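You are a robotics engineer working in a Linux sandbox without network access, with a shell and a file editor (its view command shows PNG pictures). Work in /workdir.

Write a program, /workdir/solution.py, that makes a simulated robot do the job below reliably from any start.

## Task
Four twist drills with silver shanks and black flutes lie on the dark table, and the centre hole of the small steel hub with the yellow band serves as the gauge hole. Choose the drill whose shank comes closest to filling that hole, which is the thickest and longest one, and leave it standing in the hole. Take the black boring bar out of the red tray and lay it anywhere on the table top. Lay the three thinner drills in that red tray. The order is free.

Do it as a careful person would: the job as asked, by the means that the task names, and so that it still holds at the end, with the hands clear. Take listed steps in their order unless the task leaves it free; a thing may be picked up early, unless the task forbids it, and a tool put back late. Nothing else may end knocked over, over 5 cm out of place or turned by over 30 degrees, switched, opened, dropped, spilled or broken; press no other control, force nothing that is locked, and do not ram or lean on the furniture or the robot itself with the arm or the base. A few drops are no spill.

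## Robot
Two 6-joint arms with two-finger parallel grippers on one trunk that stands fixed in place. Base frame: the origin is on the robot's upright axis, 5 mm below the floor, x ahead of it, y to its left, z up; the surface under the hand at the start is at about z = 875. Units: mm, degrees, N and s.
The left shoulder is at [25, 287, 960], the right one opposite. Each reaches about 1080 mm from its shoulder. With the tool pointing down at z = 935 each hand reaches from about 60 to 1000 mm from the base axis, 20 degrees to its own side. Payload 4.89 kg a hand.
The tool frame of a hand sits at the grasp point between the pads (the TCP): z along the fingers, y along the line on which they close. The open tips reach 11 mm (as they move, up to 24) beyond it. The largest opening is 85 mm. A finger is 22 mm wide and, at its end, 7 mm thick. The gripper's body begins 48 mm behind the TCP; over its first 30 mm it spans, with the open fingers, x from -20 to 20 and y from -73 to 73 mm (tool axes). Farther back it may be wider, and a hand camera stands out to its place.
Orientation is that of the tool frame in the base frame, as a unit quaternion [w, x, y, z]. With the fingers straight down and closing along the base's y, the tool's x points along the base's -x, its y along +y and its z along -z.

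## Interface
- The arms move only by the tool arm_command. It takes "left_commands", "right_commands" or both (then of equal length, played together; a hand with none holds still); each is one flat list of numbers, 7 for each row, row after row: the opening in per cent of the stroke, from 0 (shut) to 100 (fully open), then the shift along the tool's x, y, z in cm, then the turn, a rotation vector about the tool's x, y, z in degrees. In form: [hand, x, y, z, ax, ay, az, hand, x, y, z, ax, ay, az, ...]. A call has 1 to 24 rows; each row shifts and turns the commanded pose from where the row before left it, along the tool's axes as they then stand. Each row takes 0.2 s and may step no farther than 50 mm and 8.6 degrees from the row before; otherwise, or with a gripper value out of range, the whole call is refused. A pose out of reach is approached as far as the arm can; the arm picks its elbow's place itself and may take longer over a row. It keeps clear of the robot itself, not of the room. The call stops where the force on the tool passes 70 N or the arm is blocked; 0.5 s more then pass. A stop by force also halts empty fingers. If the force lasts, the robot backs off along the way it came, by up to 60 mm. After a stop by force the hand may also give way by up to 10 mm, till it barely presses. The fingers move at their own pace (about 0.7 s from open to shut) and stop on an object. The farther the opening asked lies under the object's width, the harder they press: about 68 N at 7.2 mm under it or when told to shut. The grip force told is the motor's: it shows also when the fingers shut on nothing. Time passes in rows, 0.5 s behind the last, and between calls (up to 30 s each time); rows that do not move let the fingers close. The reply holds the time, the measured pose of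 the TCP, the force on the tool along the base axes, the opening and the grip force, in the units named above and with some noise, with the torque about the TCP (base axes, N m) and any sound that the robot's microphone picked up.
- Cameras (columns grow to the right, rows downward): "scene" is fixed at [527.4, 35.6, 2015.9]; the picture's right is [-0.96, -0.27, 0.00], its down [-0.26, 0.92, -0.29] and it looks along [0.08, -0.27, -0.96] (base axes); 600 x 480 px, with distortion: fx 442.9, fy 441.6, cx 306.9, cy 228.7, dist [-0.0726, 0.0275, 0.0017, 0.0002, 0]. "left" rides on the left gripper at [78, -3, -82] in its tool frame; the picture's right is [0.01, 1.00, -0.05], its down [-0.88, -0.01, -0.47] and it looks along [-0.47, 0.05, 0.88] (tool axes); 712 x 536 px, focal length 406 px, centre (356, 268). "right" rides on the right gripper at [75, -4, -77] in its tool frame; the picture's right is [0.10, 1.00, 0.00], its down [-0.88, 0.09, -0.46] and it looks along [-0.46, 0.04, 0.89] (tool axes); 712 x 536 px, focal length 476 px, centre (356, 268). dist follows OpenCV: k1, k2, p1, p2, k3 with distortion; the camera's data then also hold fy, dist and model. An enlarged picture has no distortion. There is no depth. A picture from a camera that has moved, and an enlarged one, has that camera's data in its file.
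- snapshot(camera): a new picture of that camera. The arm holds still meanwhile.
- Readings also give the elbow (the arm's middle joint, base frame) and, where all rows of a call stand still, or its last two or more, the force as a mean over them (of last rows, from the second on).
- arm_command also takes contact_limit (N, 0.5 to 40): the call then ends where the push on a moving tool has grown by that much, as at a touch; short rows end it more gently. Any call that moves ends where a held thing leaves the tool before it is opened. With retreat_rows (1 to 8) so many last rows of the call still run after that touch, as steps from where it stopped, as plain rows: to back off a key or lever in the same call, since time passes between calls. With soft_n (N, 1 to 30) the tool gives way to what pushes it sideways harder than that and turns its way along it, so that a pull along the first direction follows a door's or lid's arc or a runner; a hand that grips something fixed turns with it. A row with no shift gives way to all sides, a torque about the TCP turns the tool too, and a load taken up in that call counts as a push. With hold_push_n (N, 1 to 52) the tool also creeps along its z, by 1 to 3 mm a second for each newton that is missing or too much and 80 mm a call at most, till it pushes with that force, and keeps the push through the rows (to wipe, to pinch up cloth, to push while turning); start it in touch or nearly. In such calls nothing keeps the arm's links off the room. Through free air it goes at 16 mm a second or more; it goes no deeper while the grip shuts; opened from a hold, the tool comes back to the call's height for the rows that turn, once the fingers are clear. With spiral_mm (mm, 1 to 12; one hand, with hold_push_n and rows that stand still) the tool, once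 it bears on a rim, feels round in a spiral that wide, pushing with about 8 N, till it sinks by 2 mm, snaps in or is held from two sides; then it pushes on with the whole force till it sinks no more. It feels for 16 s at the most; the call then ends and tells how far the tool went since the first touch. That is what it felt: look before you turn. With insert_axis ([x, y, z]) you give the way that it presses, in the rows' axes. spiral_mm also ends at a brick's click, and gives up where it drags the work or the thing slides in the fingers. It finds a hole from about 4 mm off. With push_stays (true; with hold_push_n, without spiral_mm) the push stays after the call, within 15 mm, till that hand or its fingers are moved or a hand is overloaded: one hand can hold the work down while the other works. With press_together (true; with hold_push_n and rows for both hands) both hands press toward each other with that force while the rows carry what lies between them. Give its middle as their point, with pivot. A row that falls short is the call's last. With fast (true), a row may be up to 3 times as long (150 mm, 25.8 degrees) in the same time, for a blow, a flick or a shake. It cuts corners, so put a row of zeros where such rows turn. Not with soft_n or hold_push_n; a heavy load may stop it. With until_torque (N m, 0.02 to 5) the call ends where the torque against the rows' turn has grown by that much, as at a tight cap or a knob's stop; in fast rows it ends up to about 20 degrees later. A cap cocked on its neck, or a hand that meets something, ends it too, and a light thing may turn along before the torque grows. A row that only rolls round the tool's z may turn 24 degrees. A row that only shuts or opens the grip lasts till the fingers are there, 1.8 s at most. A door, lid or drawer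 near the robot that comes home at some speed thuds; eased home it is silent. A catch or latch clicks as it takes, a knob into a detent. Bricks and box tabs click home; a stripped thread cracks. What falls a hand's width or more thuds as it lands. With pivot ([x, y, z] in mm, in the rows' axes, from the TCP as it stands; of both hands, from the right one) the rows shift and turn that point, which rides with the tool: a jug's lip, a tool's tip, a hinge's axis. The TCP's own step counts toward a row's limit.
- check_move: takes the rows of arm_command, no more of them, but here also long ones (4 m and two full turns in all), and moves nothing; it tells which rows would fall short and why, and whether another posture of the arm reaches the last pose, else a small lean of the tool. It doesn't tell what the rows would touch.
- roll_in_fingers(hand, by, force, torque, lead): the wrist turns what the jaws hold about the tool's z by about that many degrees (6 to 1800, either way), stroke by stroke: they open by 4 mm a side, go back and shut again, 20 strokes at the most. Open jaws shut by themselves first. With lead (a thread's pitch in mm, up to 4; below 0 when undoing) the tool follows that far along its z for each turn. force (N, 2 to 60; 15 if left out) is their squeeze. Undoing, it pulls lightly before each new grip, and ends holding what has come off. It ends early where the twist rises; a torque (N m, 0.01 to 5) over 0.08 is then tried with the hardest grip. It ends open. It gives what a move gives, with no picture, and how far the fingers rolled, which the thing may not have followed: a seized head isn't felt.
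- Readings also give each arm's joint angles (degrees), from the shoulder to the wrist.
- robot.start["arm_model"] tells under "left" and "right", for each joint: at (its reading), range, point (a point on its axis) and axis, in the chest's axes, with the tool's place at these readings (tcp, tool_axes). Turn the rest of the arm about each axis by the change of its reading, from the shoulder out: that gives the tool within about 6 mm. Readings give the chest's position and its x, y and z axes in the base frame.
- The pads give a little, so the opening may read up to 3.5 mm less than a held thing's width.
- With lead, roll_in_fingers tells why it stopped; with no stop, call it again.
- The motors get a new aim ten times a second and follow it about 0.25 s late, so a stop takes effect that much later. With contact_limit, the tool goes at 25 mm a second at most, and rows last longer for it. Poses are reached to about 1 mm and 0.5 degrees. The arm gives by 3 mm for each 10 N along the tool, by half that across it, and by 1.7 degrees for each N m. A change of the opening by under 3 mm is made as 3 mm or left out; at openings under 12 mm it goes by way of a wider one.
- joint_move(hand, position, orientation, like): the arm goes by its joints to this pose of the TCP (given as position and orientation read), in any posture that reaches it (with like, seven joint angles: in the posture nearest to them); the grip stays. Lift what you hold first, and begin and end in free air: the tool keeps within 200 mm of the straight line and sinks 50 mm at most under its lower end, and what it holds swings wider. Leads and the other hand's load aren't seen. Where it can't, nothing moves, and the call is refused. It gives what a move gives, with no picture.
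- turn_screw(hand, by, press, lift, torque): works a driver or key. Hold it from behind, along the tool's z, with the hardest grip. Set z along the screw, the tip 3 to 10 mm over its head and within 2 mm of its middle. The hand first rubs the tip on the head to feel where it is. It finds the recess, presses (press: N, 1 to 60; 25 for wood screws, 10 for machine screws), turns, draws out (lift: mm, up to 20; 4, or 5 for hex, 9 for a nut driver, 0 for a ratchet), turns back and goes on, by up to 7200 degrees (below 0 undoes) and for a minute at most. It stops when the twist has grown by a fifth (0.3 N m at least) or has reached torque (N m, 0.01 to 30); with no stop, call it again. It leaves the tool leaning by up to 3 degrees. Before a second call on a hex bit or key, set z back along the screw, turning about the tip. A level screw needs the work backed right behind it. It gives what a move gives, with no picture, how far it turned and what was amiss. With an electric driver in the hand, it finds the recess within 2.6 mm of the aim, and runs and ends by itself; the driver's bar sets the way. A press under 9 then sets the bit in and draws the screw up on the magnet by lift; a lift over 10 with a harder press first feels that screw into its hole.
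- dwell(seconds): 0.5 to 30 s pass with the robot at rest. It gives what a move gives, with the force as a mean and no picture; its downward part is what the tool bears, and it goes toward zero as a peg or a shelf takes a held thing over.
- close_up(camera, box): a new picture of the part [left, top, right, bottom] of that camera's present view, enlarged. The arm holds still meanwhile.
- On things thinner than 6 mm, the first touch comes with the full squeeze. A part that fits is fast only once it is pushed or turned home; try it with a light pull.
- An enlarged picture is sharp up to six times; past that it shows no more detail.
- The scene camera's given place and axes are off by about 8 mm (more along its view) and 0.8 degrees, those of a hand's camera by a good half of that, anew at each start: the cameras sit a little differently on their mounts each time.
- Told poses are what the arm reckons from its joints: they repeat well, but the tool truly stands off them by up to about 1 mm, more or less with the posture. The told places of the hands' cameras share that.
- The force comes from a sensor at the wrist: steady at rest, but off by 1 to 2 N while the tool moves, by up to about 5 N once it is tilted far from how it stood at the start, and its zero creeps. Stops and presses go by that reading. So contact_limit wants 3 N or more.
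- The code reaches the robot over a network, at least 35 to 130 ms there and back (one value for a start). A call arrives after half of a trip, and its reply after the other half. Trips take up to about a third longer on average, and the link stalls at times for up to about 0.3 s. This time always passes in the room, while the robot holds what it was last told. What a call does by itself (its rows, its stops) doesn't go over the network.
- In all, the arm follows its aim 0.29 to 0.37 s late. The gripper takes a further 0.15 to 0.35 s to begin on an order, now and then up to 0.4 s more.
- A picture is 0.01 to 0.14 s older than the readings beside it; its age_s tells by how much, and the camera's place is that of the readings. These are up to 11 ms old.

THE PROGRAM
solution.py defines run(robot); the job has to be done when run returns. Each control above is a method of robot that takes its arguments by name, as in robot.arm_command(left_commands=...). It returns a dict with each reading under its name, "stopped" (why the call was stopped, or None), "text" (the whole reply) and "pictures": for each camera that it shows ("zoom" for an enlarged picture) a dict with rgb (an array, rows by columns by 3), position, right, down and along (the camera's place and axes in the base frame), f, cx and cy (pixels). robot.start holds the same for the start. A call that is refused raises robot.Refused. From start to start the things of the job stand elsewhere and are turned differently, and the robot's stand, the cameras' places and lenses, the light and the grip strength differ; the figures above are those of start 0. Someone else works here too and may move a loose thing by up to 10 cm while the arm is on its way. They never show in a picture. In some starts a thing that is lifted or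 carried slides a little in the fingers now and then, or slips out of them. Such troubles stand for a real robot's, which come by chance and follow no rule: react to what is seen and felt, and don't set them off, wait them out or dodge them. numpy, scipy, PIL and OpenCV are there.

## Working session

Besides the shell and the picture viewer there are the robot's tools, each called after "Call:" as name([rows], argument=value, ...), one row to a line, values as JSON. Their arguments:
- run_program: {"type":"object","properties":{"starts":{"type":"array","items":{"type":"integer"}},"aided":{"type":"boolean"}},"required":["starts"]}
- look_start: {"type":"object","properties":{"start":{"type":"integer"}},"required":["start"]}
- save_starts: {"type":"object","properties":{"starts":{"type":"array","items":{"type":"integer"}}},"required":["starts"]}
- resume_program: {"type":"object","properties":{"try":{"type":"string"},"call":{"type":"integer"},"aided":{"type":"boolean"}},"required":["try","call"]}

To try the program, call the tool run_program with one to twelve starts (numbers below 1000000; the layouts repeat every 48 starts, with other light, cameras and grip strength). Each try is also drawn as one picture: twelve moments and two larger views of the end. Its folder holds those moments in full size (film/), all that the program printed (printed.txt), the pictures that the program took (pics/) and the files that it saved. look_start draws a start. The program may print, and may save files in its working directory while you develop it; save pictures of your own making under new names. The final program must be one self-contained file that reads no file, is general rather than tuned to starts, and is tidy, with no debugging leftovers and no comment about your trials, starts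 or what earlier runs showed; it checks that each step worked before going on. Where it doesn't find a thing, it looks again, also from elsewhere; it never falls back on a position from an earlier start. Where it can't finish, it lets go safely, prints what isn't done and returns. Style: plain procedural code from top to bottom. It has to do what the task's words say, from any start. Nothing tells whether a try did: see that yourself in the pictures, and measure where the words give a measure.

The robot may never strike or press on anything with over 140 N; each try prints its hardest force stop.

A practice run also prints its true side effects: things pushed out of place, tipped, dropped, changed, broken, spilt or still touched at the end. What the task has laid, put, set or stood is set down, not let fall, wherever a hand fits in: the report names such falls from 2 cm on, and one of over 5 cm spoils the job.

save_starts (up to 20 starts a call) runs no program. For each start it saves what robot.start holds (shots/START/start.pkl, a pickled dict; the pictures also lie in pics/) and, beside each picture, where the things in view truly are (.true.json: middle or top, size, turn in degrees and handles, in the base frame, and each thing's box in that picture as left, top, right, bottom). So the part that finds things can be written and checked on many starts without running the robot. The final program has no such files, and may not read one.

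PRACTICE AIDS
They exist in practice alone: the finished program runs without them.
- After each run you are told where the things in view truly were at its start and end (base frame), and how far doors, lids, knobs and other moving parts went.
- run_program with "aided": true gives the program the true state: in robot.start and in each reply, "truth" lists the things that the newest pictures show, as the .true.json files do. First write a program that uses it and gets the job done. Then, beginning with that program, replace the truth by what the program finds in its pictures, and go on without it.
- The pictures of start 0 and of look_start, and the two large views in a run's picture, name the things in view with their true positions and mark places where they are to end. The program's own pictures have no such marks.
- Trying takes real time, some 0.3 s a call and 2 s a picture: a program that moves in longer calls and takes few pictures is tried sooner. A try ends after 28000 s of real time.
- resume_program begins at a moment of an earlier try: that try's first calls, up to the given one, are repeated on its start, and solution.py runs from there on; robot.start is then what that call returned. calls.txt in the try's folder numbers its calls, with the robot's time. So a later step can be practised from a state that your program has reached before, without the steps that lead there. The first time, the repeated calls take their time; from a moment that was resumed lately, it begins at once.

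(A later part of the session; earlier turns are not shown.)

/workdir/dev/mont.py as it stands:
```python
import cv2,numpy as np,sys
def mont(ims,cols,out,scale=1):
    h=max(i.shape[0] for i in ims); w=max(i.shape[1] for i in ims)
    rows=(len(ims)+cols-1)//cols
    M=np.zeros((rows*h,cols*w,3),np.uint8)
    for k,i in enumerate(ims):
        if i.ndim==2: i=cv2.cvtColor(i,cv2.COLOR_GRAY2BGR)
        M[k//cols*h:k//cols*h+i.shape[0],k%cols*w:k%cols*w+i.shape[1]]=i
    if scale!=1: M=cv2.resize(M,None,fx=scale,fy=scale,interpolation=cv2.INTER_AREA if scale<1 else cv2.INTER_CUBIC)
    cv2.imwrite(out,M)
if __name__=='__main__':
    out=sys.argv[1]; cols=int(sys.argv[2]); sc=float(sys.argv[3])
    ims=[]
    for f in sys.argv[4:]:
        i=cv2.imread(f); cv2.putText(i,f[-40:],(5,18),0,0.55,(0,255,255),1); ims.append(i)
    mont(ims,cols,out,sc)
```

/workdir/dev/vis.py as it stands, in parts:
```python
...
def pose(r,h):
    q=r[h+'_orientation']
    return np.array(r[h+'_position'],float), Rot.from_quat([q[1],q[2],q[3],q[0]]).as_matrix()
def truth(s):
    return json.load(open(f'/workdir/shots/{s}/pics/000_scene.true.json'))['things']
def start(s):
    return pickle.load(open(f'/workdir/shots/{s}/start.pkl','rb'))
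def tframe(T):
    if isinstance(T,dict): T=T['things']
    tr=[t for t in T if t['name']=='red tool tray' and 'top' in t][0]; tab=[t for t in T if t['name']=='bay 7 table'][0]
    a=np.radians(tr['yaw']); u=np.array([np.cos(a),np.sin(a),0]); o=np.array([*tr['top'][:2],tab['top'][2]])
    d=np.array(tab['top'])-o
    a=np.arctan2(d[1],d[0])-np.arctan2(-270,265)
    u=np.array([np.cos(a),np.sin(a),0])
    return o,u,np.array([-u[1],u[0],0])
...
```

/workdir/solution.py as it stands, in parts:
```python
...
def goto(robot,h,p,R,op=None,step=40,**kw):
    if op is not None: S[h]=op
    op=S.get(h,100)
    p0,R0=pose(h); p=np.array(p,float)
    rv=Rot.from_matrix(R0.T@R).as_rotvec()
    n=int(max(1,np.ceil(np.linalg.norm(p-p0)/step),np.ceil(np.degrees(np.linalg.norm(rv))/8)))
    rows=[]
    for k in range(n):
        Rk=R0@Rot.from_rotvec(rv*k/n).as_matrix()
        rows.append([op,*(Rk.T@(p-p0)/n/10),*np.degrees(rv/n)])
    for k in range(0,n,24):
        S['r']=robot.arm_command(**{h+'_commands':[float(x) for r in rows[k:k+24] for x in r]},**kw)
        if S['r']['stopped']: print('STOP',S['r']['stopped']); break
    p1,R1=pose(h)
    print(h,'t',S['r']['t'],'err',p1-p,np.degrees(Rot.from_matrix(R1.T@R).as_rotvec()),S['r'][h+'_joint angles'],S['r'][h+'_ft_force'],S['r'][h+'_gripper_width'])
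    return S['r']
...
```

View /workdir/view/b.png

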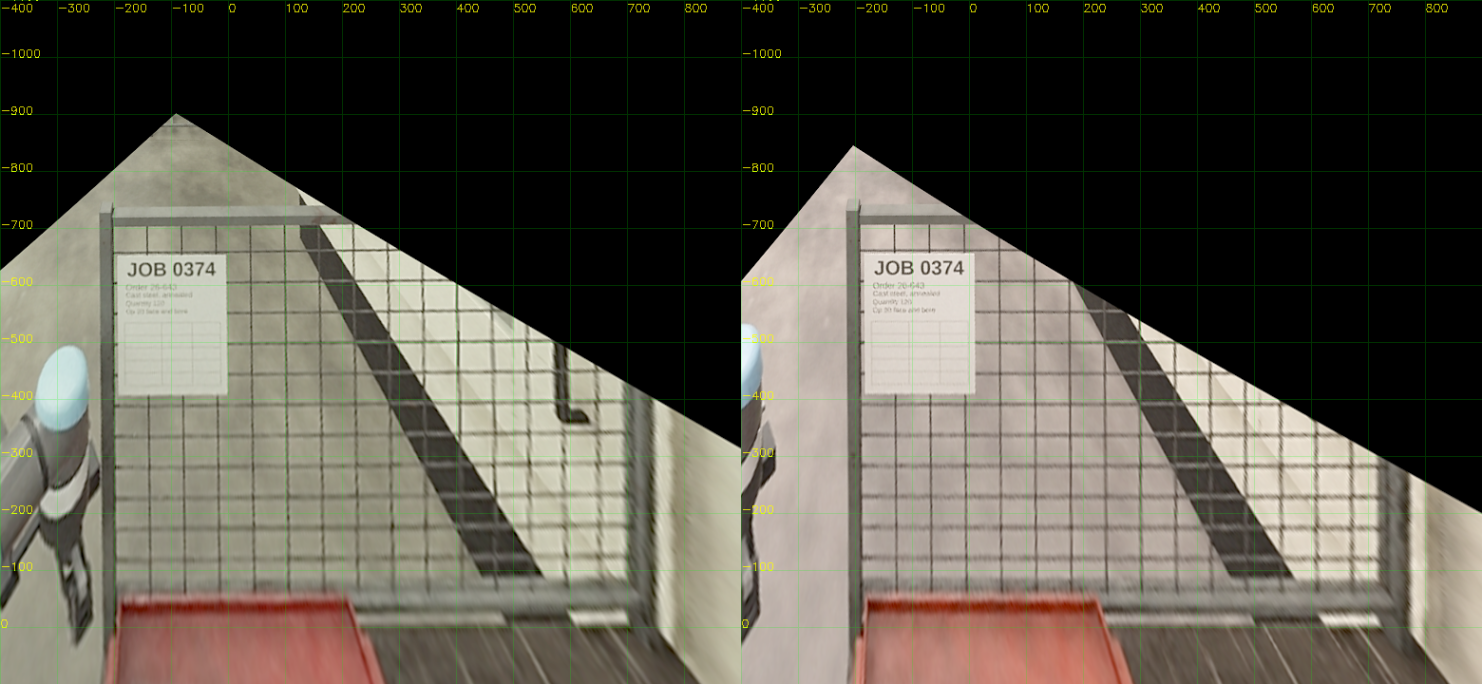

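```bash
cd /workdir/dev; mkdir -p parts; cat > parts/10_head.py <<'E'
"""Stand the thickest drill in the hub, lay the boring bar on the table and the other drills in the tray.

Everything is reckoned in the cell frame, which is found from the red tray: its origin lies on the
table top under the tray's middle, x runs along the tray, y points at the fence and z up.
Units are mm, degrees and N. The dict `job` carries the robot and all that is known about the cell.
"""
import itertools

import cv2
import numpy as np
from scipy.optimize import least_squares
from scipy.sparse.csgraph import dijkstra
from scipy.spatial.transform import Rotation

HANDS = ("right", "left")
UP = np.array([0.0, 0.0, 1.0])
STROKE = 85.0
PAD_HALF = 11.0
PAD_THICKNESS = 7.0
ROUGH_TABLE_Z = 872.0

# The furniture, as boxes (low corner, high corner) about the tray.
TRAY_HALF = np.array([190.0, 65.0])
TRAY_BOTTOM, TRAY_FLOOR, TRAY_RIM = 81.0, 85.0, 109.0
TABLE = ((-228, -485, -900), (745, 100, 0))
SURFACES = np.array([TABLE, ((-190, -65, TRAY_BOTTOM), (190, 65, TRAY_FLOOR))], float)
WALLS = np.array([
    ((-190, -65, TRAY_BOTTOM), (190, -62, TRAY_RIM)),  # tray, front
    ((-190, 62, TRAY_BOTTOM), (190, 75, TRAY_RIM)),    # tray, back
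    ((-190, -65, TRAY_BOTTOM), (-187, 65, TRAY_RIM)),  # tray, ends
    ((187, -65, TRAY_BOTTOM), (190, 65, TRAY_RIM)),
    ((-207, -40, 100), (-190, 40, TRAY_RIM)),          # tray, handles
    ((190, -40, 100), (207, 40, TRAY_RIM)),
    ((-148, -74, 76), (-130, 75, TRAY_BOTTOM)),        # arms under the tray
    ((130, -74, 76), (148, 75, TRAY_BOTTOM)),
    ((-232, 72, 0), (745, 106, 770)),                  # fence
    ((600, -600, 0), (2000, 2000, 2000)),              # milling machine
], float)
BEAM = np.array([(-70, -540, 700), (170, 540, 805)], float)  # carries the arms; base frame

# The loose things: length and thickness of each rod, and the round parts' measures.
RODS = {"thin drill": (100.0, 6.5), "second drill": (112.0, 8.5), "third drill": (124.0, 10.5),
        "thick drill": (148.0, 14.0), "boring bar": (192.0, 19.2)}
DRILLS = tuple(RODS)[:4]
GAUGE, BAR = tuple(RODS)[3:]
SHANK_SHARE = 0.38
FLANGE_RADIUS, FLANGE_TOP = 35.0, 10.0
NECK_RADIUS, HUB_TOP = 20.0, 45.0
BORE_RADIUS, BORE_FLOOR = 10.0, 10.0
CASTING_RADIUS, CASTING_BORE, CASTING_TOP = 95.0, 52.0, 43.0


E
cat > parts/20_geometry.py <<'E'
# ---------------------------------------------------------------- geometry and kinematics

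def norm(vectors):
    return np.linalg.norm(vectors, axis=-1)


def unit(vectors):
    return vectors / np.maximum(norm(vectors), 1e-9)[..., None]


def dot(a, b):
    return np.sum(a * b, axis=-1)


def wrapped(angle):
    return (angle + 180.0) % 360.0 - 180.0


def level(heading):
    """The level unit vector at a heading."""
    angle = np.radians(heading)
    return np.stack([np.cos(angle), np.sin(angle), np.zeros_like(angle)], axis=-1)


def heading_of(vector):
    return np.degrees(np.arctan2(vector[..., 1], vector[..., 0]))


def combinations(*choices):
    """All combinations of the choices, as one column for each."""
    return [grid.ravel().astype(float) for grid in np.meshgrid(*choices, indexing="ij")]


def tool_axes(heading, tilt=0.0, roll=0.0):
    """The tool's axes with its camera facing `heading` and its fingers swung that way by `tilt`."""
    angles = np.stack(np.broadcast_arrays(heading, roll, 180.0 - tilt), axis=-1)
    return Rotation.from_euler("ZXY", angles, degrees=True).as_matrix()


def cell_axes(job):
    return np.column_stack([level(job["yaw"]), level(job["yaw"] + 90.0), UP])


def to_cell(job, points):
    return (np.asarray(points, float) - job["origin"]) @ cell_axes(job)


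def to_base(job, points):
    return points @ cell_axes(job).T + job["origin"]


def tool_pose(job, hand):
    w, x, y, z = job["reading"][hand + "_orientation"]
    axes = Rotation.from_quat([x, y, z, w]).as_matrix()
    return to_cell(job, job["reading"][hand + "_position"]), cell_axes(job).T @ axes


def joints_now(job, hand):
    return np.delete(np.array(job["reading"][hand + "_joint angles"], float), 2)


def other_hand(hand):
    return HANDS[1 - HANDS.index(hand)]


def arm_measures(start, hand):
    """Link lengths from the arm's model, and joint ranges that stay off singular postures."""
    model = start["arm_model"][hand]
    point, across = np.array(model["point"]), np.array(model["axis"][1])
    limits = np.delete(np.array(model["range"], float), 2, axis=0) + (4.0, -4.0)
    limits[2], limits[4] = (14.0, 150.0), (25.0, 155.0)
    return {"side": 1.0 if hand == "left" else -1.0, "limits": limits,
            "root": point[0] + start["chest position"],
            "shoulder": (point[1] - point[0]) @ across, "elbow": (point[3] - point[0]) @ across,
            "offset": (point[5] - point[0]) @ across,
            "upper": norm(np.cross(point[3] - point[1], across)), "fore": norm(point[4] - point[3]),
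            "wrist": abs((point[6] - point[5]) @ model["axis"][5]),
            "tool": abs((model["tcp"] - point[5]) @ model["axis"][6])}


def forward(job, hand, joints):
    """For rows of joint angles: the TCP, the tool's axes and the links as (from, to, radius)."""
    arm = job["arms"][hand]
    side, q = arm["side"], np.radians(joints)
    swing = -side * joints[:, 0] - job["yaw"]
    ahead, across = level(swing), level(swing + 90.0)
    pitch = q[:, 1] + q[:, 2] - q[:, 3]
    upper, fore, wrist, down = (np.sin(a)[:, None] * ahead + np.cos(a)[:, None] * UP
                                for a in (q[:, 1], q[:, 1] + q[:, 2], pitch + np.pi / 2, pitch + np.pi))
    root = to_cell(job, arm["root"]) + 0.0 * ahead
    elbow = root + arm["upper"] * upper
    knee = elbow + arm["fore"] * fore
    centre = knee + arm["offset"] * across + arm["wrist"] * wrist
    z = np.sin(q[:, 4:5]) * down - side * np.cos(q[:, 4:5]) * across
    x = -np.cos(q[:, 5:]) * wrist + side * np.sin(q[:, 5:]) * np.cross(z, wrist)
    inward = -side * across
    links = [(root - 110 * UP, root + 10 * UP, 64),
             (root, root + (arm["shoulder"] * across + 15 * inward), 64),
             (root + arm["shoulder"] * across, elbow + arm["shoulder"] * across, 56),
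             (elbow + (arm["shoulder"] * across + 15 * inward), elbow + 15 * inward, 64),
             (elbow + arm["elbow"] * across, knee + arm["elbow"] * across, 46),
             (knee - 18 * inward, knee + arm["offset"] * across, 45),
             (centre - (arm["wrist"] + 18) * wrist, centre, 45),
             (centre - 22 * z, centre + 100 * z, 43)]
    return centre + arm["tool"] * z, np.stack([x, np.cross(z, x), z], axis=-1), links


def inverse(job, hand, tcp, axes):
    """Joint angles (elbow up) for rows of tool poses; NaN where a pose is out of reach."""
    arm = job["arms"][hand]
    side, x, z = arm["side"], axes[..., 0], axes[..., 2]
    centre = np.atleast_2d(tcp - arm["tool"] * z - to_cell(job, arm["root"]))
    with np.errstate(invalid="ignore"):
        swing = heading_of(centre) - np.degrees(np.arcsin(arm["offset"] / norm(centre[:, :2])))
        ahead, across = level(swing), level(swing + 90.0)
        wrist = unit(np.cross(z, across))
        knee = centre - arm["wrist"] * wrist
        out, high = dot(knee, ahead), knee[:, 2]
        bend = np.arccos((out ** 2 + high ** 2 - arm["upper"] ** 2 - arm["fore"] ** 2)
                         / (2 * arm["upper"] * arm["fore"]))
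    lean = np.arctan2(out, high) - np.arctan2(arm["fore"] * np.sin(bend),
                                              arm["upper"] + arm["fore"] * np.cos(bend))
    nod = (lean + bend + np.pi - np.arctan2(dot(wrist, ahead), wrist[:, 2])) % (2 * np.pi) - np.pi / 2
    sway = np.arctan2(dot(z, np.cross(across, wrist)), -side * dot(z, across))
    spin = np.arctan2(side * dot(x, np.cross(z, wrist)), -dot(x, wrist))
    rest = np.degrees([lean, bend, nod, sway, spin])
    return np.column_stack([wrapped(-side * (swing + job["yaw"])), *rest])


def tip_reach(opening):
    """How far the finger tips stand beyond the TCP; they swing on links 57.5 mm long."""
    return np.sqrt(57.5 ** 2 - (opening / 2 - 5.5) ** 2) - 33.0


# ---------------------------------------------------------------- clearance

def finger_balls(opening):
    """Balls (x, y, z, radius) that fill the fingers, in the tool frame; the twelve of the pads first."""
    half, tip = opening / 2, tip_reach(opening)
    balls = [(x, half + 3.5, tip - back, 4.5) for x in (-7, 7) for back in (4.5, 14)]
    balls += [(0, half + 6, tip - back, 7) for back in (14, 26)]
    balls += [(x, half + 3.5, tip - 28, 6) for x in (-6, 6)]
    balls += [(x, half + 7, tip - 46, 8) for x in (-12, 12)]
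    balls += [(x, half / 2 + 10, tip - 66, 11) for x in (-9, 9)]
    balls += list(np.linspace((0, half + 25, tip - 51, 9), (0, 57 + 0.08 * opening, -68 - 0.22 * opening, 9), 5))
    return np.array([np.multiply(ball, (1, side, 1, 1)) for ball in balls for side in (1, -1)])


def hand_balls(opening):
    body = [(0, y, -68, 20) for y in (-24, 0, 24)] + [(0, y, -82, 16) for y in (-40, 40)]
    body += [(0, y, -110, 39) for y in (-6, 6)]
    body += [(-44, y, z, 15) for y in (-12, 12) for z in (-92, -112)]
    camera = [(85, 0, -94, 27), (52, 0, -114, 16)]
    return np.vstack([finger_balls(opening), body, camera])


def rod_ends(name, rod):
    return rod["centre"] + np.outer((-0.5, 0.5), RODS[name][0] * rod["axis"])


def rod_balls(name, rod):
    radius = RODS[name][1] / 2
    ends = rod_ends(name, rod) + np.outer((0.6, -0.6), radius * rod["axis"])
    return np.column_stack([np.linspace(*ends, 13), np.full(13, radius)])


def link_balls(links):
    """Centres (postures, balls, 3) and radii of balls along the links."""
    centres, radii = [], []
    for first, last, radius in links:
        count = int(np.nanmax(norm(last - first)) / radius) + 2
        centres.append(np.linspace(first, last, count, axis=1))
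        radii += [radius] * count
    return np.concatenate(centres, axis=1), np.array(radii, float)


def box_distance(points, box):
    gaps = [np.maximum(box[0][k] - points[..., k], points[..., k] - box[1][k]) for k in range(3)]
    return np.sqrt(sum(np.maximum(gap, 0.0) ** 2 for gap in gaps))


def post_distance(points, centre, radius, top):
    aside = np.hypot(points[..., 0] - centre[0], points[..., 1] - centre[1]) - radius
    return np.hypot(np.maximum(aside, 0.0), np.maximum(points[..., 2] - top, 0.0))


def segment_distance(points, first, last):
    along = last - first
    share = np.clip(dot(points - first, along) / dot(along, along), 0.0, 1.0)
    return norm(points - first - share[..., None] * along)


def things_distance(job, points, ignore=None):
    """The distance from points to the nearest loose thing."""
    gaps = [np.full(points.shape[:-1], 1e3)]
    gaps += [post_distance(points, centre, CASTING_RADIUS + 4, CASTING_TOP) for centre in job["castings"]]
    if job["hub"] is not None and ignore != "hub":
        gaps.append(post_distance(points, job["hub"], FLANGE_RADIUS, FLANGE_TOP))
        gaps.append(post_distance(points, job["hub"], NECK_RADIUS + 2, HUB_TOP))
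    gaps += [segment_distance(points, *rod_ends(name, rod)) - RODS[name][1] / 2
             for name, rod in job["rods"].items() if name != ignore]
    return np.min(gaps, axis=0)


def sound_postures(job, hand, joints):
    """Which rows of joint angles are in range and keep the wrist well ahead of the shoulder's axis."""
    arm = job["arms"][hand]
    q = np.radians(joints)
    ahead = (arm["upper"] * np.sin(q[:, 1]) + arm["fore"] * np.sin(q[:, 1] + q[:, 2])
             + arm["wrist"] * np.cos(q[:, 1] + q[:, 2] - q[:, 3]))
    return np.all((joints >= arm["limits"][:, 0]) & (joints <= arm["limits"][:, 1]), axis=1) & (ahead > 110)


def clearance(job, hand, joints, opening, load=None, landing=False, ignore=None):
    """The room that each posture leaves round the arm, its hand and its load; below 0 if it won't do.

    In `landing`, the pads and the load may meet the table top and the tray's floor.
    """
    room = np.full(len(joints), -99.0)
    sound = sound_postures(job, hand, joints)
    if not sound.any():
        return room
    tcp, axes, links = forward(job, hand, joints[sound])
    balls, lowest = hand_balls(opening), 12
    if load is not None:
        balls, lowest = np.vstack([rod_balls(load["name"], load), balls]), 25
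    arm_centres, arm_radii = link_balls(links[2:])
    centres = np.concatenate([tcp[:, None] + balls[:, :3] @ axes.transpose(0, 2, 1), arm_centres], axis=1)
    radii = np.concatenate([balls[:, 3], arm_radii + 6.0])

    gap = np.min([box_distance(centres, box) for box in SURFACES], axis=0)
    if landing:
        gap[:, :lowest] = 1e3
    gap = np.min([gap, things_distance(job, centres, ignore)] + [box_distance(centres, box) for box in WALLS], axis=0)
    gap -= job["doubt"]

    other = other_hand(hand)
    far_tcp, far_axes, far_links = forward(job, other, joints_now(job, other)[None])
    far_links.append((far_tcp - 30 * far_axes[..., 2], far_tcp - 90 * far_axes[..., 2], 95))
    mast = (to_cell(job, [[0, 0, 800]]), to_cell(job, [[0, 0, 2000]]), 50)
    for first, last, radius in far_links + [mast]:
        gap = np.minimum(gap, segment_distance(centres, first[0], last[0]) - radius - 20)
    own = slice(0, len(balls))
    gap[:, own] = np.minimum(gap[:, own], box_distance(to_base(job, centres[:, own]), BEAM) - 15)
    for first, last, radius in links[:3] + links[4:5]:
        near = segment_distance(centres[:, own], first[:, None], last[:, None]) - radius - 12
        gap[:, own] = np.minimum(gap[:, own], near)
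    wrist_centres, wrist_radii = link_balls(links[5:])
    wrist_gap = np.min([segment_distance(wrist_centres, first[:, None], last[:, None]) - radius - 12
                        for first, last, radius in links[:3]], axis=0)
    room[sound] = np.minimum(np.min(gap - radii, axis=1), np.min(wrist_gap - wrist_radii, axis=1))
    return room


# ---------------------------------------------------------------- paths

JOINT_LEVERS = np.array([11.0, 11.0, 8.0, 5.0, 5.0, 2.0])  # rough travel of the hand, mm a degree


def joint_line(first, last, step):
    return np.linspace(first, last, int(norm((last - first) * JOINT_LEVERS) / step) + 2)


def table_margin(points):
    """How far points lie inside the table's outline."""
    low, high = np.array(TABLE)[:, :2]
    return np.min(np.minimum(points[..., :2] - low, high - points[..., :2]), axis=-1)


def way_points(job, hand, ends, count, spread):
    """Random postures round the way between two postures."""
    rng = job["rng"]
    share = np.clip(rng.uniform(-0.3, 1.3, (count, 1)), 0.0, 1.0)
    between = ends[0] + share * (ends[1] - ends[0])
    tcp, axes, _ = forward(job, hand, between)
    shift = rng.normal(0.0, 50.0 * spread, (count, 3)) + (0.0, -25.0, 50.0)
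    return np.vstack([inverse(job, hand, tcp + shift, axes),
                      between + rng.normal(0.0, 14.0 * spread, (count, 6))])


def passable(job, hand, joints, opening, margin, inside):
    """Which postures leave the margin free and keep a load over the table."""
    load = job["load"][hand]
    free = clearance(job, hand, joints, opening, load) >= margin
    if load is not None and free.any():
        tcp, axes, _ = forward(job, hand, joints[free])
        free[free] = table_margin(tcp + axes @ load["centre"]) >= inside
    return free


def plan_path(job, hand, goal, opening):
    """Postures that lead from the present one to `goal` through free air, or None."""
    ends = np.array([joints_now(job, hand), goal])
    ends[0] = np.clip(ends[0], *job["arms"][hand]["limits"].T)
    load = job["load"][hand]
    margin = min(18.0, clearance(job, hand, ends, opening, load).min() - 1.5)
    tcp, axes, _ = forward(job, hand, ends)
    inside = 0.0 if load is None else min(60.0, table_margin(tcp + axes @ load["centre"]).min() - 10.0)
    for count, spread in ((0, 0.0), (25, 1.0), (70, 2.0), (160, 3.0), (300, 3.5)):
        nodes = ends
        if count:
            extra = way_points(job, hand, ends, count, spread)
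            nodes = np.vstack([ends, extra[passable(job, hand, extra, opening, max(margin, 18.0) + 6.0, inside)]])
        cost = norm((nodes[:, None] - nodes) * JOINT_LEVERS) + 30.0
        checked = set()
        for _ in range(8 * count + 1):
            before = dijkstra(cost, indices=1, return_predecessors=True)[1]
            if before[0] < 0:
                break
            route = [0]
            while route[-1] != 1:
                route.append(before[route[-1]])
            for a, b in sorted(set(itertools.pairwise(route)) - checked):
                if not passable(job, hand, joint_line(nodes[a], nodes[b], 16.0), opening, margin, inside).all():
                    cost[a, b] = cost[b, a] = 0.0
                    break
                checked.add((a, b))
            else:
                return nodes[route]
    return None


E
cat > parts/30_motion.py <<'E'
# ---------------------------------------------------------------- moving

def send(job, hand, steps, **options):
    """Play steps (a shift in mm and a turn, in the tool's axes); gives why the arm stopped, or None."""
    percent = float(np.clip(100.0 * job["opening"][hand] / STROKE, 0.0, 100.0))
    for part in np.array_split(np.array(steps, float), -(-len(steps) // 24)):
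        rows = np.column_stack([np.full(len(part), percent), part[:, :3] / 10.0, part[:, 3:]])
        job["reading"] = job["robot"].arm_command(**{hand + "_commands": rows.ravel().tolist()}, **options)
        if job["reading"]["stopped"]:
            return job["reading"]["stopped"]
    return None


def steps_through(tcp, axes):
    """The steps from each of a row of poses to the next."""
    back = axes[:-1].transpose(0, 2, 1)
    shifts = np.einsum("nij,nj->ni", back, np.diff(tcp, axis=0))
    return np.hstack([shifts, Rotation.from_matrix(back @ axes[1:]).as_rotvec(degrees=True)])


def glide(job, hand, tcp, axes=None, step=15.0, **options):
    """Move the TCP along a straight line, `step` mm a row at most."""
    here, axes_here = tool_pose(job, hand)
    turn = np.zeros(3) if axes is None else Rotation.from_matrix(axes_here.T @ axes).as_rotvec(degrees=True)
    share = np.linspace(0.0, 1.0, int(max(norm(tcp - here) / step, norm(turn) / 5.0)) + 2)[:, None]
    turned = axes_here @ Rotation.from_rotvec(share * turn, degrees=True).as_matrix()
    return send(job, hand, steps_through(here + share * (tcp - here), turned), **options)


def set_fingers(job, hand, opening):
    """Drive the fingers to an opening; gives the width that they reach."""
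    if abs(opening - job["opening"][hand]) > 0.5:
        job["opening"][hand] = opening
        send(job, hand, np.zeros((2, 6)))
    return job["reading"][hand + "_gripper_width"]


def leg_postures(job, hand, first, last, pace):
    """The postures at the ends of the rows of one leg, which starts and ends softly."""
    line = np.linspace(first, last, 80)
    steps = steps_through(*forward(job, hand, line)[:2])
    effort = np.maximum.reduce([norm(steps[:, :3]) / 44.0, norm(steps[:, 3:]) / 7.8,
                                np.abs(np.diff(line, axis=0)).max(axis=1) / 10.0]) / pace
    count = int(effort.sum()) + 4
    speed = np.minimum(np.minimum(np.arange(count), np.arange(count)[::-1]) * 0.4 + 0.2, 1.0)
    share = np.interp(np.cumsum(speed) / speed.sum() * effort.sum(),
                      np.append(0.0, np.cumsum(effort)), np.linspace(0.0, 1.0, 80))
    return first + share[:, None] * (last - first)


def load_is_lost(job, hand):
    load = job["load"][hand]
    return load is not None and job["reading"][hand + "_gripper_width"] < 0.4 * load["width"]


def travel(job, hand, goal):
    """Take the arm to a posture along a planned path; tells whether it got there."""
    for _ in range(3):
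        width = max(job["opening"][hand], job["reading"][hand + "_gripper_width"])
        path = plan_path(job, hand, goal, width)
        if path is None:
            return False
        pace = 1.0 if job["load"][hand] is None else 0.8
        postures = np.vstack([leg_postures(job, hand, a, b, pace) for a, b in itertools.pairwise(path)])
        tcp, axes, _ = forward(job, hand, postures)
        here, axes_here = tool_pose(job, hand)
        stopped = send(job, hand, steps_through(np.vstack([here, tcp]), np.vstack([axes_here[None], axes])))
        if stopped:
            print(f"The {hand} arm was stopped on its way: {stopped}")
            return False
        if norm(tool_pose(job, hand)[0] - tcp[-1]) < 6.0:
            return True
    return False


E
cat > build.sh <<'E'
#!/bin/bash
# usage: build.sh [extra files...]  -> /workdir/solution.py ; also dev/sol.py for offline tests
cd /workdir/dev
cat parts/*.py > sol.py
cat parts/*.py "$@" > ../solution.py
E
chmod +x build.sh; ./build.sh
cat > off.py <<'E'
from vis import *
import sol, time
def mkjob(s,things=True):
    st=start(s); T=truth(s); o,u,v=tframe(T)
    job=dict(reading=dict(st),origin=o,yaw=float(sol.heading_of(u)),arms={h:sol.arm_measures(st,h) for h in sol.HANDS},castings=[],hub=None,rods={},doubt=0.,
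      load=dict(left=None,right=None),opening=dict(left=85.,right=85.),rng=np.random.default_rng(0),mount={h:np.zeros(6) for h in ('left','right','scene')})
    if things: setthings(job,T)
    return job
def setthings(job,T):
    for t in T:
        if t['name']=='leak master hub': job['hub']=sol.to_cell(job,t['centre'])*[1,1,0]
        if t['name']=='carrier casting': job['castings'].append(sol.to_cell(job,t['centre'])*[1,1,0])
        if t['name'] in('twist drill','boring bar'):
            n=min(sol.RODS,key=lambda k:abs(sol.RODS[k][0]-t['size'][0]))
            c=sol.to_cell(job,t['centre']); c[2]=sol.RODS[n][1]/2+(85 if c[2]>60 else 0)
            job['rods'][n]=dict(centre=c,axis=sol.level(t['yaw']-job['yaw']))
def setq(job,h,q):
    p,R,_=sol.forward(job,h,np.array([q])); r=job['reading']
    r[h+'_joint angles']=np.insert(q,2,0); r[h+'_position']=sol.to_base(job,p[0]); r[h+'_orientation']=np.roll(Rot.from_matrix(sol.cell_axes(job)@R[0]).as_quat(),1)
E
python3 -c "
from off import *
job=mkjob(43)
L=pickle.load(open('../runs/005_start43/log.pkl','rb'))
for l in L[::2]:
    job['reading']=l[4]
    for h in sol.HANDS:
        q=sol.joints_now(job,h); p,R=sol.tool_pose(job,h); P,A,_=sol.forward(job,h,q[None])
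        print(h,P[0]-p,np.degrees(Rot.from_matrix(R.T@A[0]).as_rotvec()),sol.inverse(job,h,p,R)[0]-q,sol.clearance(job,h,q[None],85))
for s in (42,90,186,109,61,0,3,46):
    job=mkjob(s); 
    setq(job,'right',np.array([-40,-20,110,90,90,0.]))
    g=sol.inverse(job,'left',np.array([0,-250,200.]),sol.tool_axes(45.))[0]
    t=time.time(); P=sol.plan_path(job,'left',g,85); print(s,time.time()-t,sol.clearance(job,'left',np.array([sol.joints_now(job,'left'),g]),85)); print(P)
"
```

```text
right [-0.06 -0.16 -0.16] [-0.03  0.02  0.03] [ 0.02  0.01 -0.02  0.02  0.01 -0.01] [29.94]
left [-0.05 -0.56  0.32] [ 0.02  0.   -0.02] [-0.01  0.08 -0.07  0.04  0.   -0.  ] [102.53]
right [ 0.14 -0.25 -0.26] [-0.04  0.01 -0.02] [ 0.06  0.03 -0.06 -0.    0.04  0.08] [70.85]
left [-0.31  0.17  0.36] [0.01 0.08 0.  ] [ 0.03  0.08  0.06  0.29 -0.03  0.13] [132.66]
right [ 0.4  -0.04 -0.63] [0.02 0.08 0.02] [ 0.02  0.01 -0.11 -0.14 -0.07  0.  ] [70.15]
left [-0.3   0.27  0.36] [0.01 0.08 0.  ] [ 0.03  0.07  0.07  0.3  -0.03  0.14] [132.66]
right [-0.2  -0.28 -0.69] [-0.09 -0.04  0.02] [-0.01 -0.03 -0.06  0.01  0.01 -0.03] [70.85]
left [-0.3   0.27  0.36] [0.01 0.08 0.  ] [ 0.03  0.07  0.07  0.3  -0.03  0.14] [132.66]
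right [-0.04 -0.43 -0.57] [-0.02  0.03  0.05] [ 0.01  0.01 -0.1  -0.06  0.01 -0.05] [72.62]
left [-0.31  0.17  0.36] [0.01 0.08 0.  ] [ 0.03  0.08  0.06  0.29 -0.03  0.13] [132.66]
right [ 0.11 -0.45 -0.34] [-0.06  0.07  0.05] [ 0.14  0.14 -0.    0.34  0.05  0.17] [-99.]
left [-0.4   0.27  0.46] [0.01 0.08 0.  ] [ 0.05  0.09  0.07  0.33 -0.02  0.16] [132.66]
right [ 0.31 -0.48 -0.55] [ 0.    0.09 -0.04] [ 0.03  0.01 -0.07  0.03 -0.01  0.07] [90.78]
left [-0.21  0.16  0.36] [0.01 0.08 0.  ] [ 0.02  0.07  0.07  0.28 -0.04  0.12] [132.66]
right [-0.14 -0.1  -0.23] [-0.04  0.01 -0.14] [ 0.01  0.   -0.03  0.02  0.02  0.15] [29.56]
left [-0.11 -0.22 -0.62] [ 0.05  0.1  -0.03] [-0.01 -0.01 -0.01  0.11 -0.04  0.04] [71.12]
42 25.071717023849487 [ 25.34 107.05]
[[ -74.4     5.7    90.1    95.9    90.    -74.5 ]
 [ -97.53    6.43   96.63  103.14   89.95  -90.47]
 [-110.05  -36.17  102.1    65.97   89.94  -97.93]
 [ -93.36  -36.05   90.03   54.02   89.96  -71.36]
 [ -29.57  -23.57  107.73   76.17  116.96   48.52]
 [  -9.43  -12.23  111.52   99.29   90.     36.32]]
90 23.917879581451416 [ 20.8  107.17]
[[ -74.8     4.7    82.4    87.1    90.2   -75.2 ]
 [ -88.96   10.3    84.     94.35   90.19  -89.36]
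 [-110.96  -33.61   94.22   60.73   90.09  -99.09]
 [ -94.01  -33.54   83.88   50.41   90.07  -72.22]
 [ -29.68  -23.81  106.79   74.98  116.99   48.28]
 [  -9.49  -12.36  111.62   99.27   90.     36.15]]
186 26.264891147613525 [ 27.59 107.11]
[[ -73.2     8.     80.8    88.8    90.    -73.2 ]
 [ -95.85    7.02   90.12   97.14   90.    -88.72]
 [-117.6   -42.52   94.52   51.99   90.    -96.96]
 [ -53.75  -29.7    88.65   58.94   90.    -53.75]
 [  -9.49  -12.33  111.59   99.26   90.     36.15]]
109 5.959713935852051 [-8.03 97.03]
[[ -97.7   -17.7    96.3    78.6    90.1   -97.7 ]
 [-108.2   -45.04  107.25   62.25   90.08 -100.02]
 [ -17.62  -15.93  113.94   98.     90.     31.67]]
61 0.2928471565246582 [12.35 97.01]
[[-100.2   -36.1   110.     73.9    90.   -100.2 ]
 [-104.36  -37.24   98.11   60.88   90.   -104.36]
 [ -86.17  -38.23  103.39   59.83   80.2  -120.82]
 [ -17.61  -15.93  113.92   97.99   90.     31.68]]
0 0.007562160491943359 [107.5   89.43]
[[14.9   5.2  86.1  91.3  90.   14.8 ]
 [36.78 39.6  46.04 85.64 90.   32.62]]
3 0.007866144180297852 [ 95.12 107.13]
[[-5.6   3.7  82.   85.7  90.   -5.6 ]
 [24.96 46.02 36.07 82.09 90.   31.42]]
46 0.02777242660522461 [ 55.39 107.22]
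[[-19.9   -6.9  100.2   93.2   90.   -20.  ]
 [ 18.74  14.95  79.06  94.01  90.    21.85]
 [ 25.88  22.31  72.83  95.15  90.    28.99]]
```

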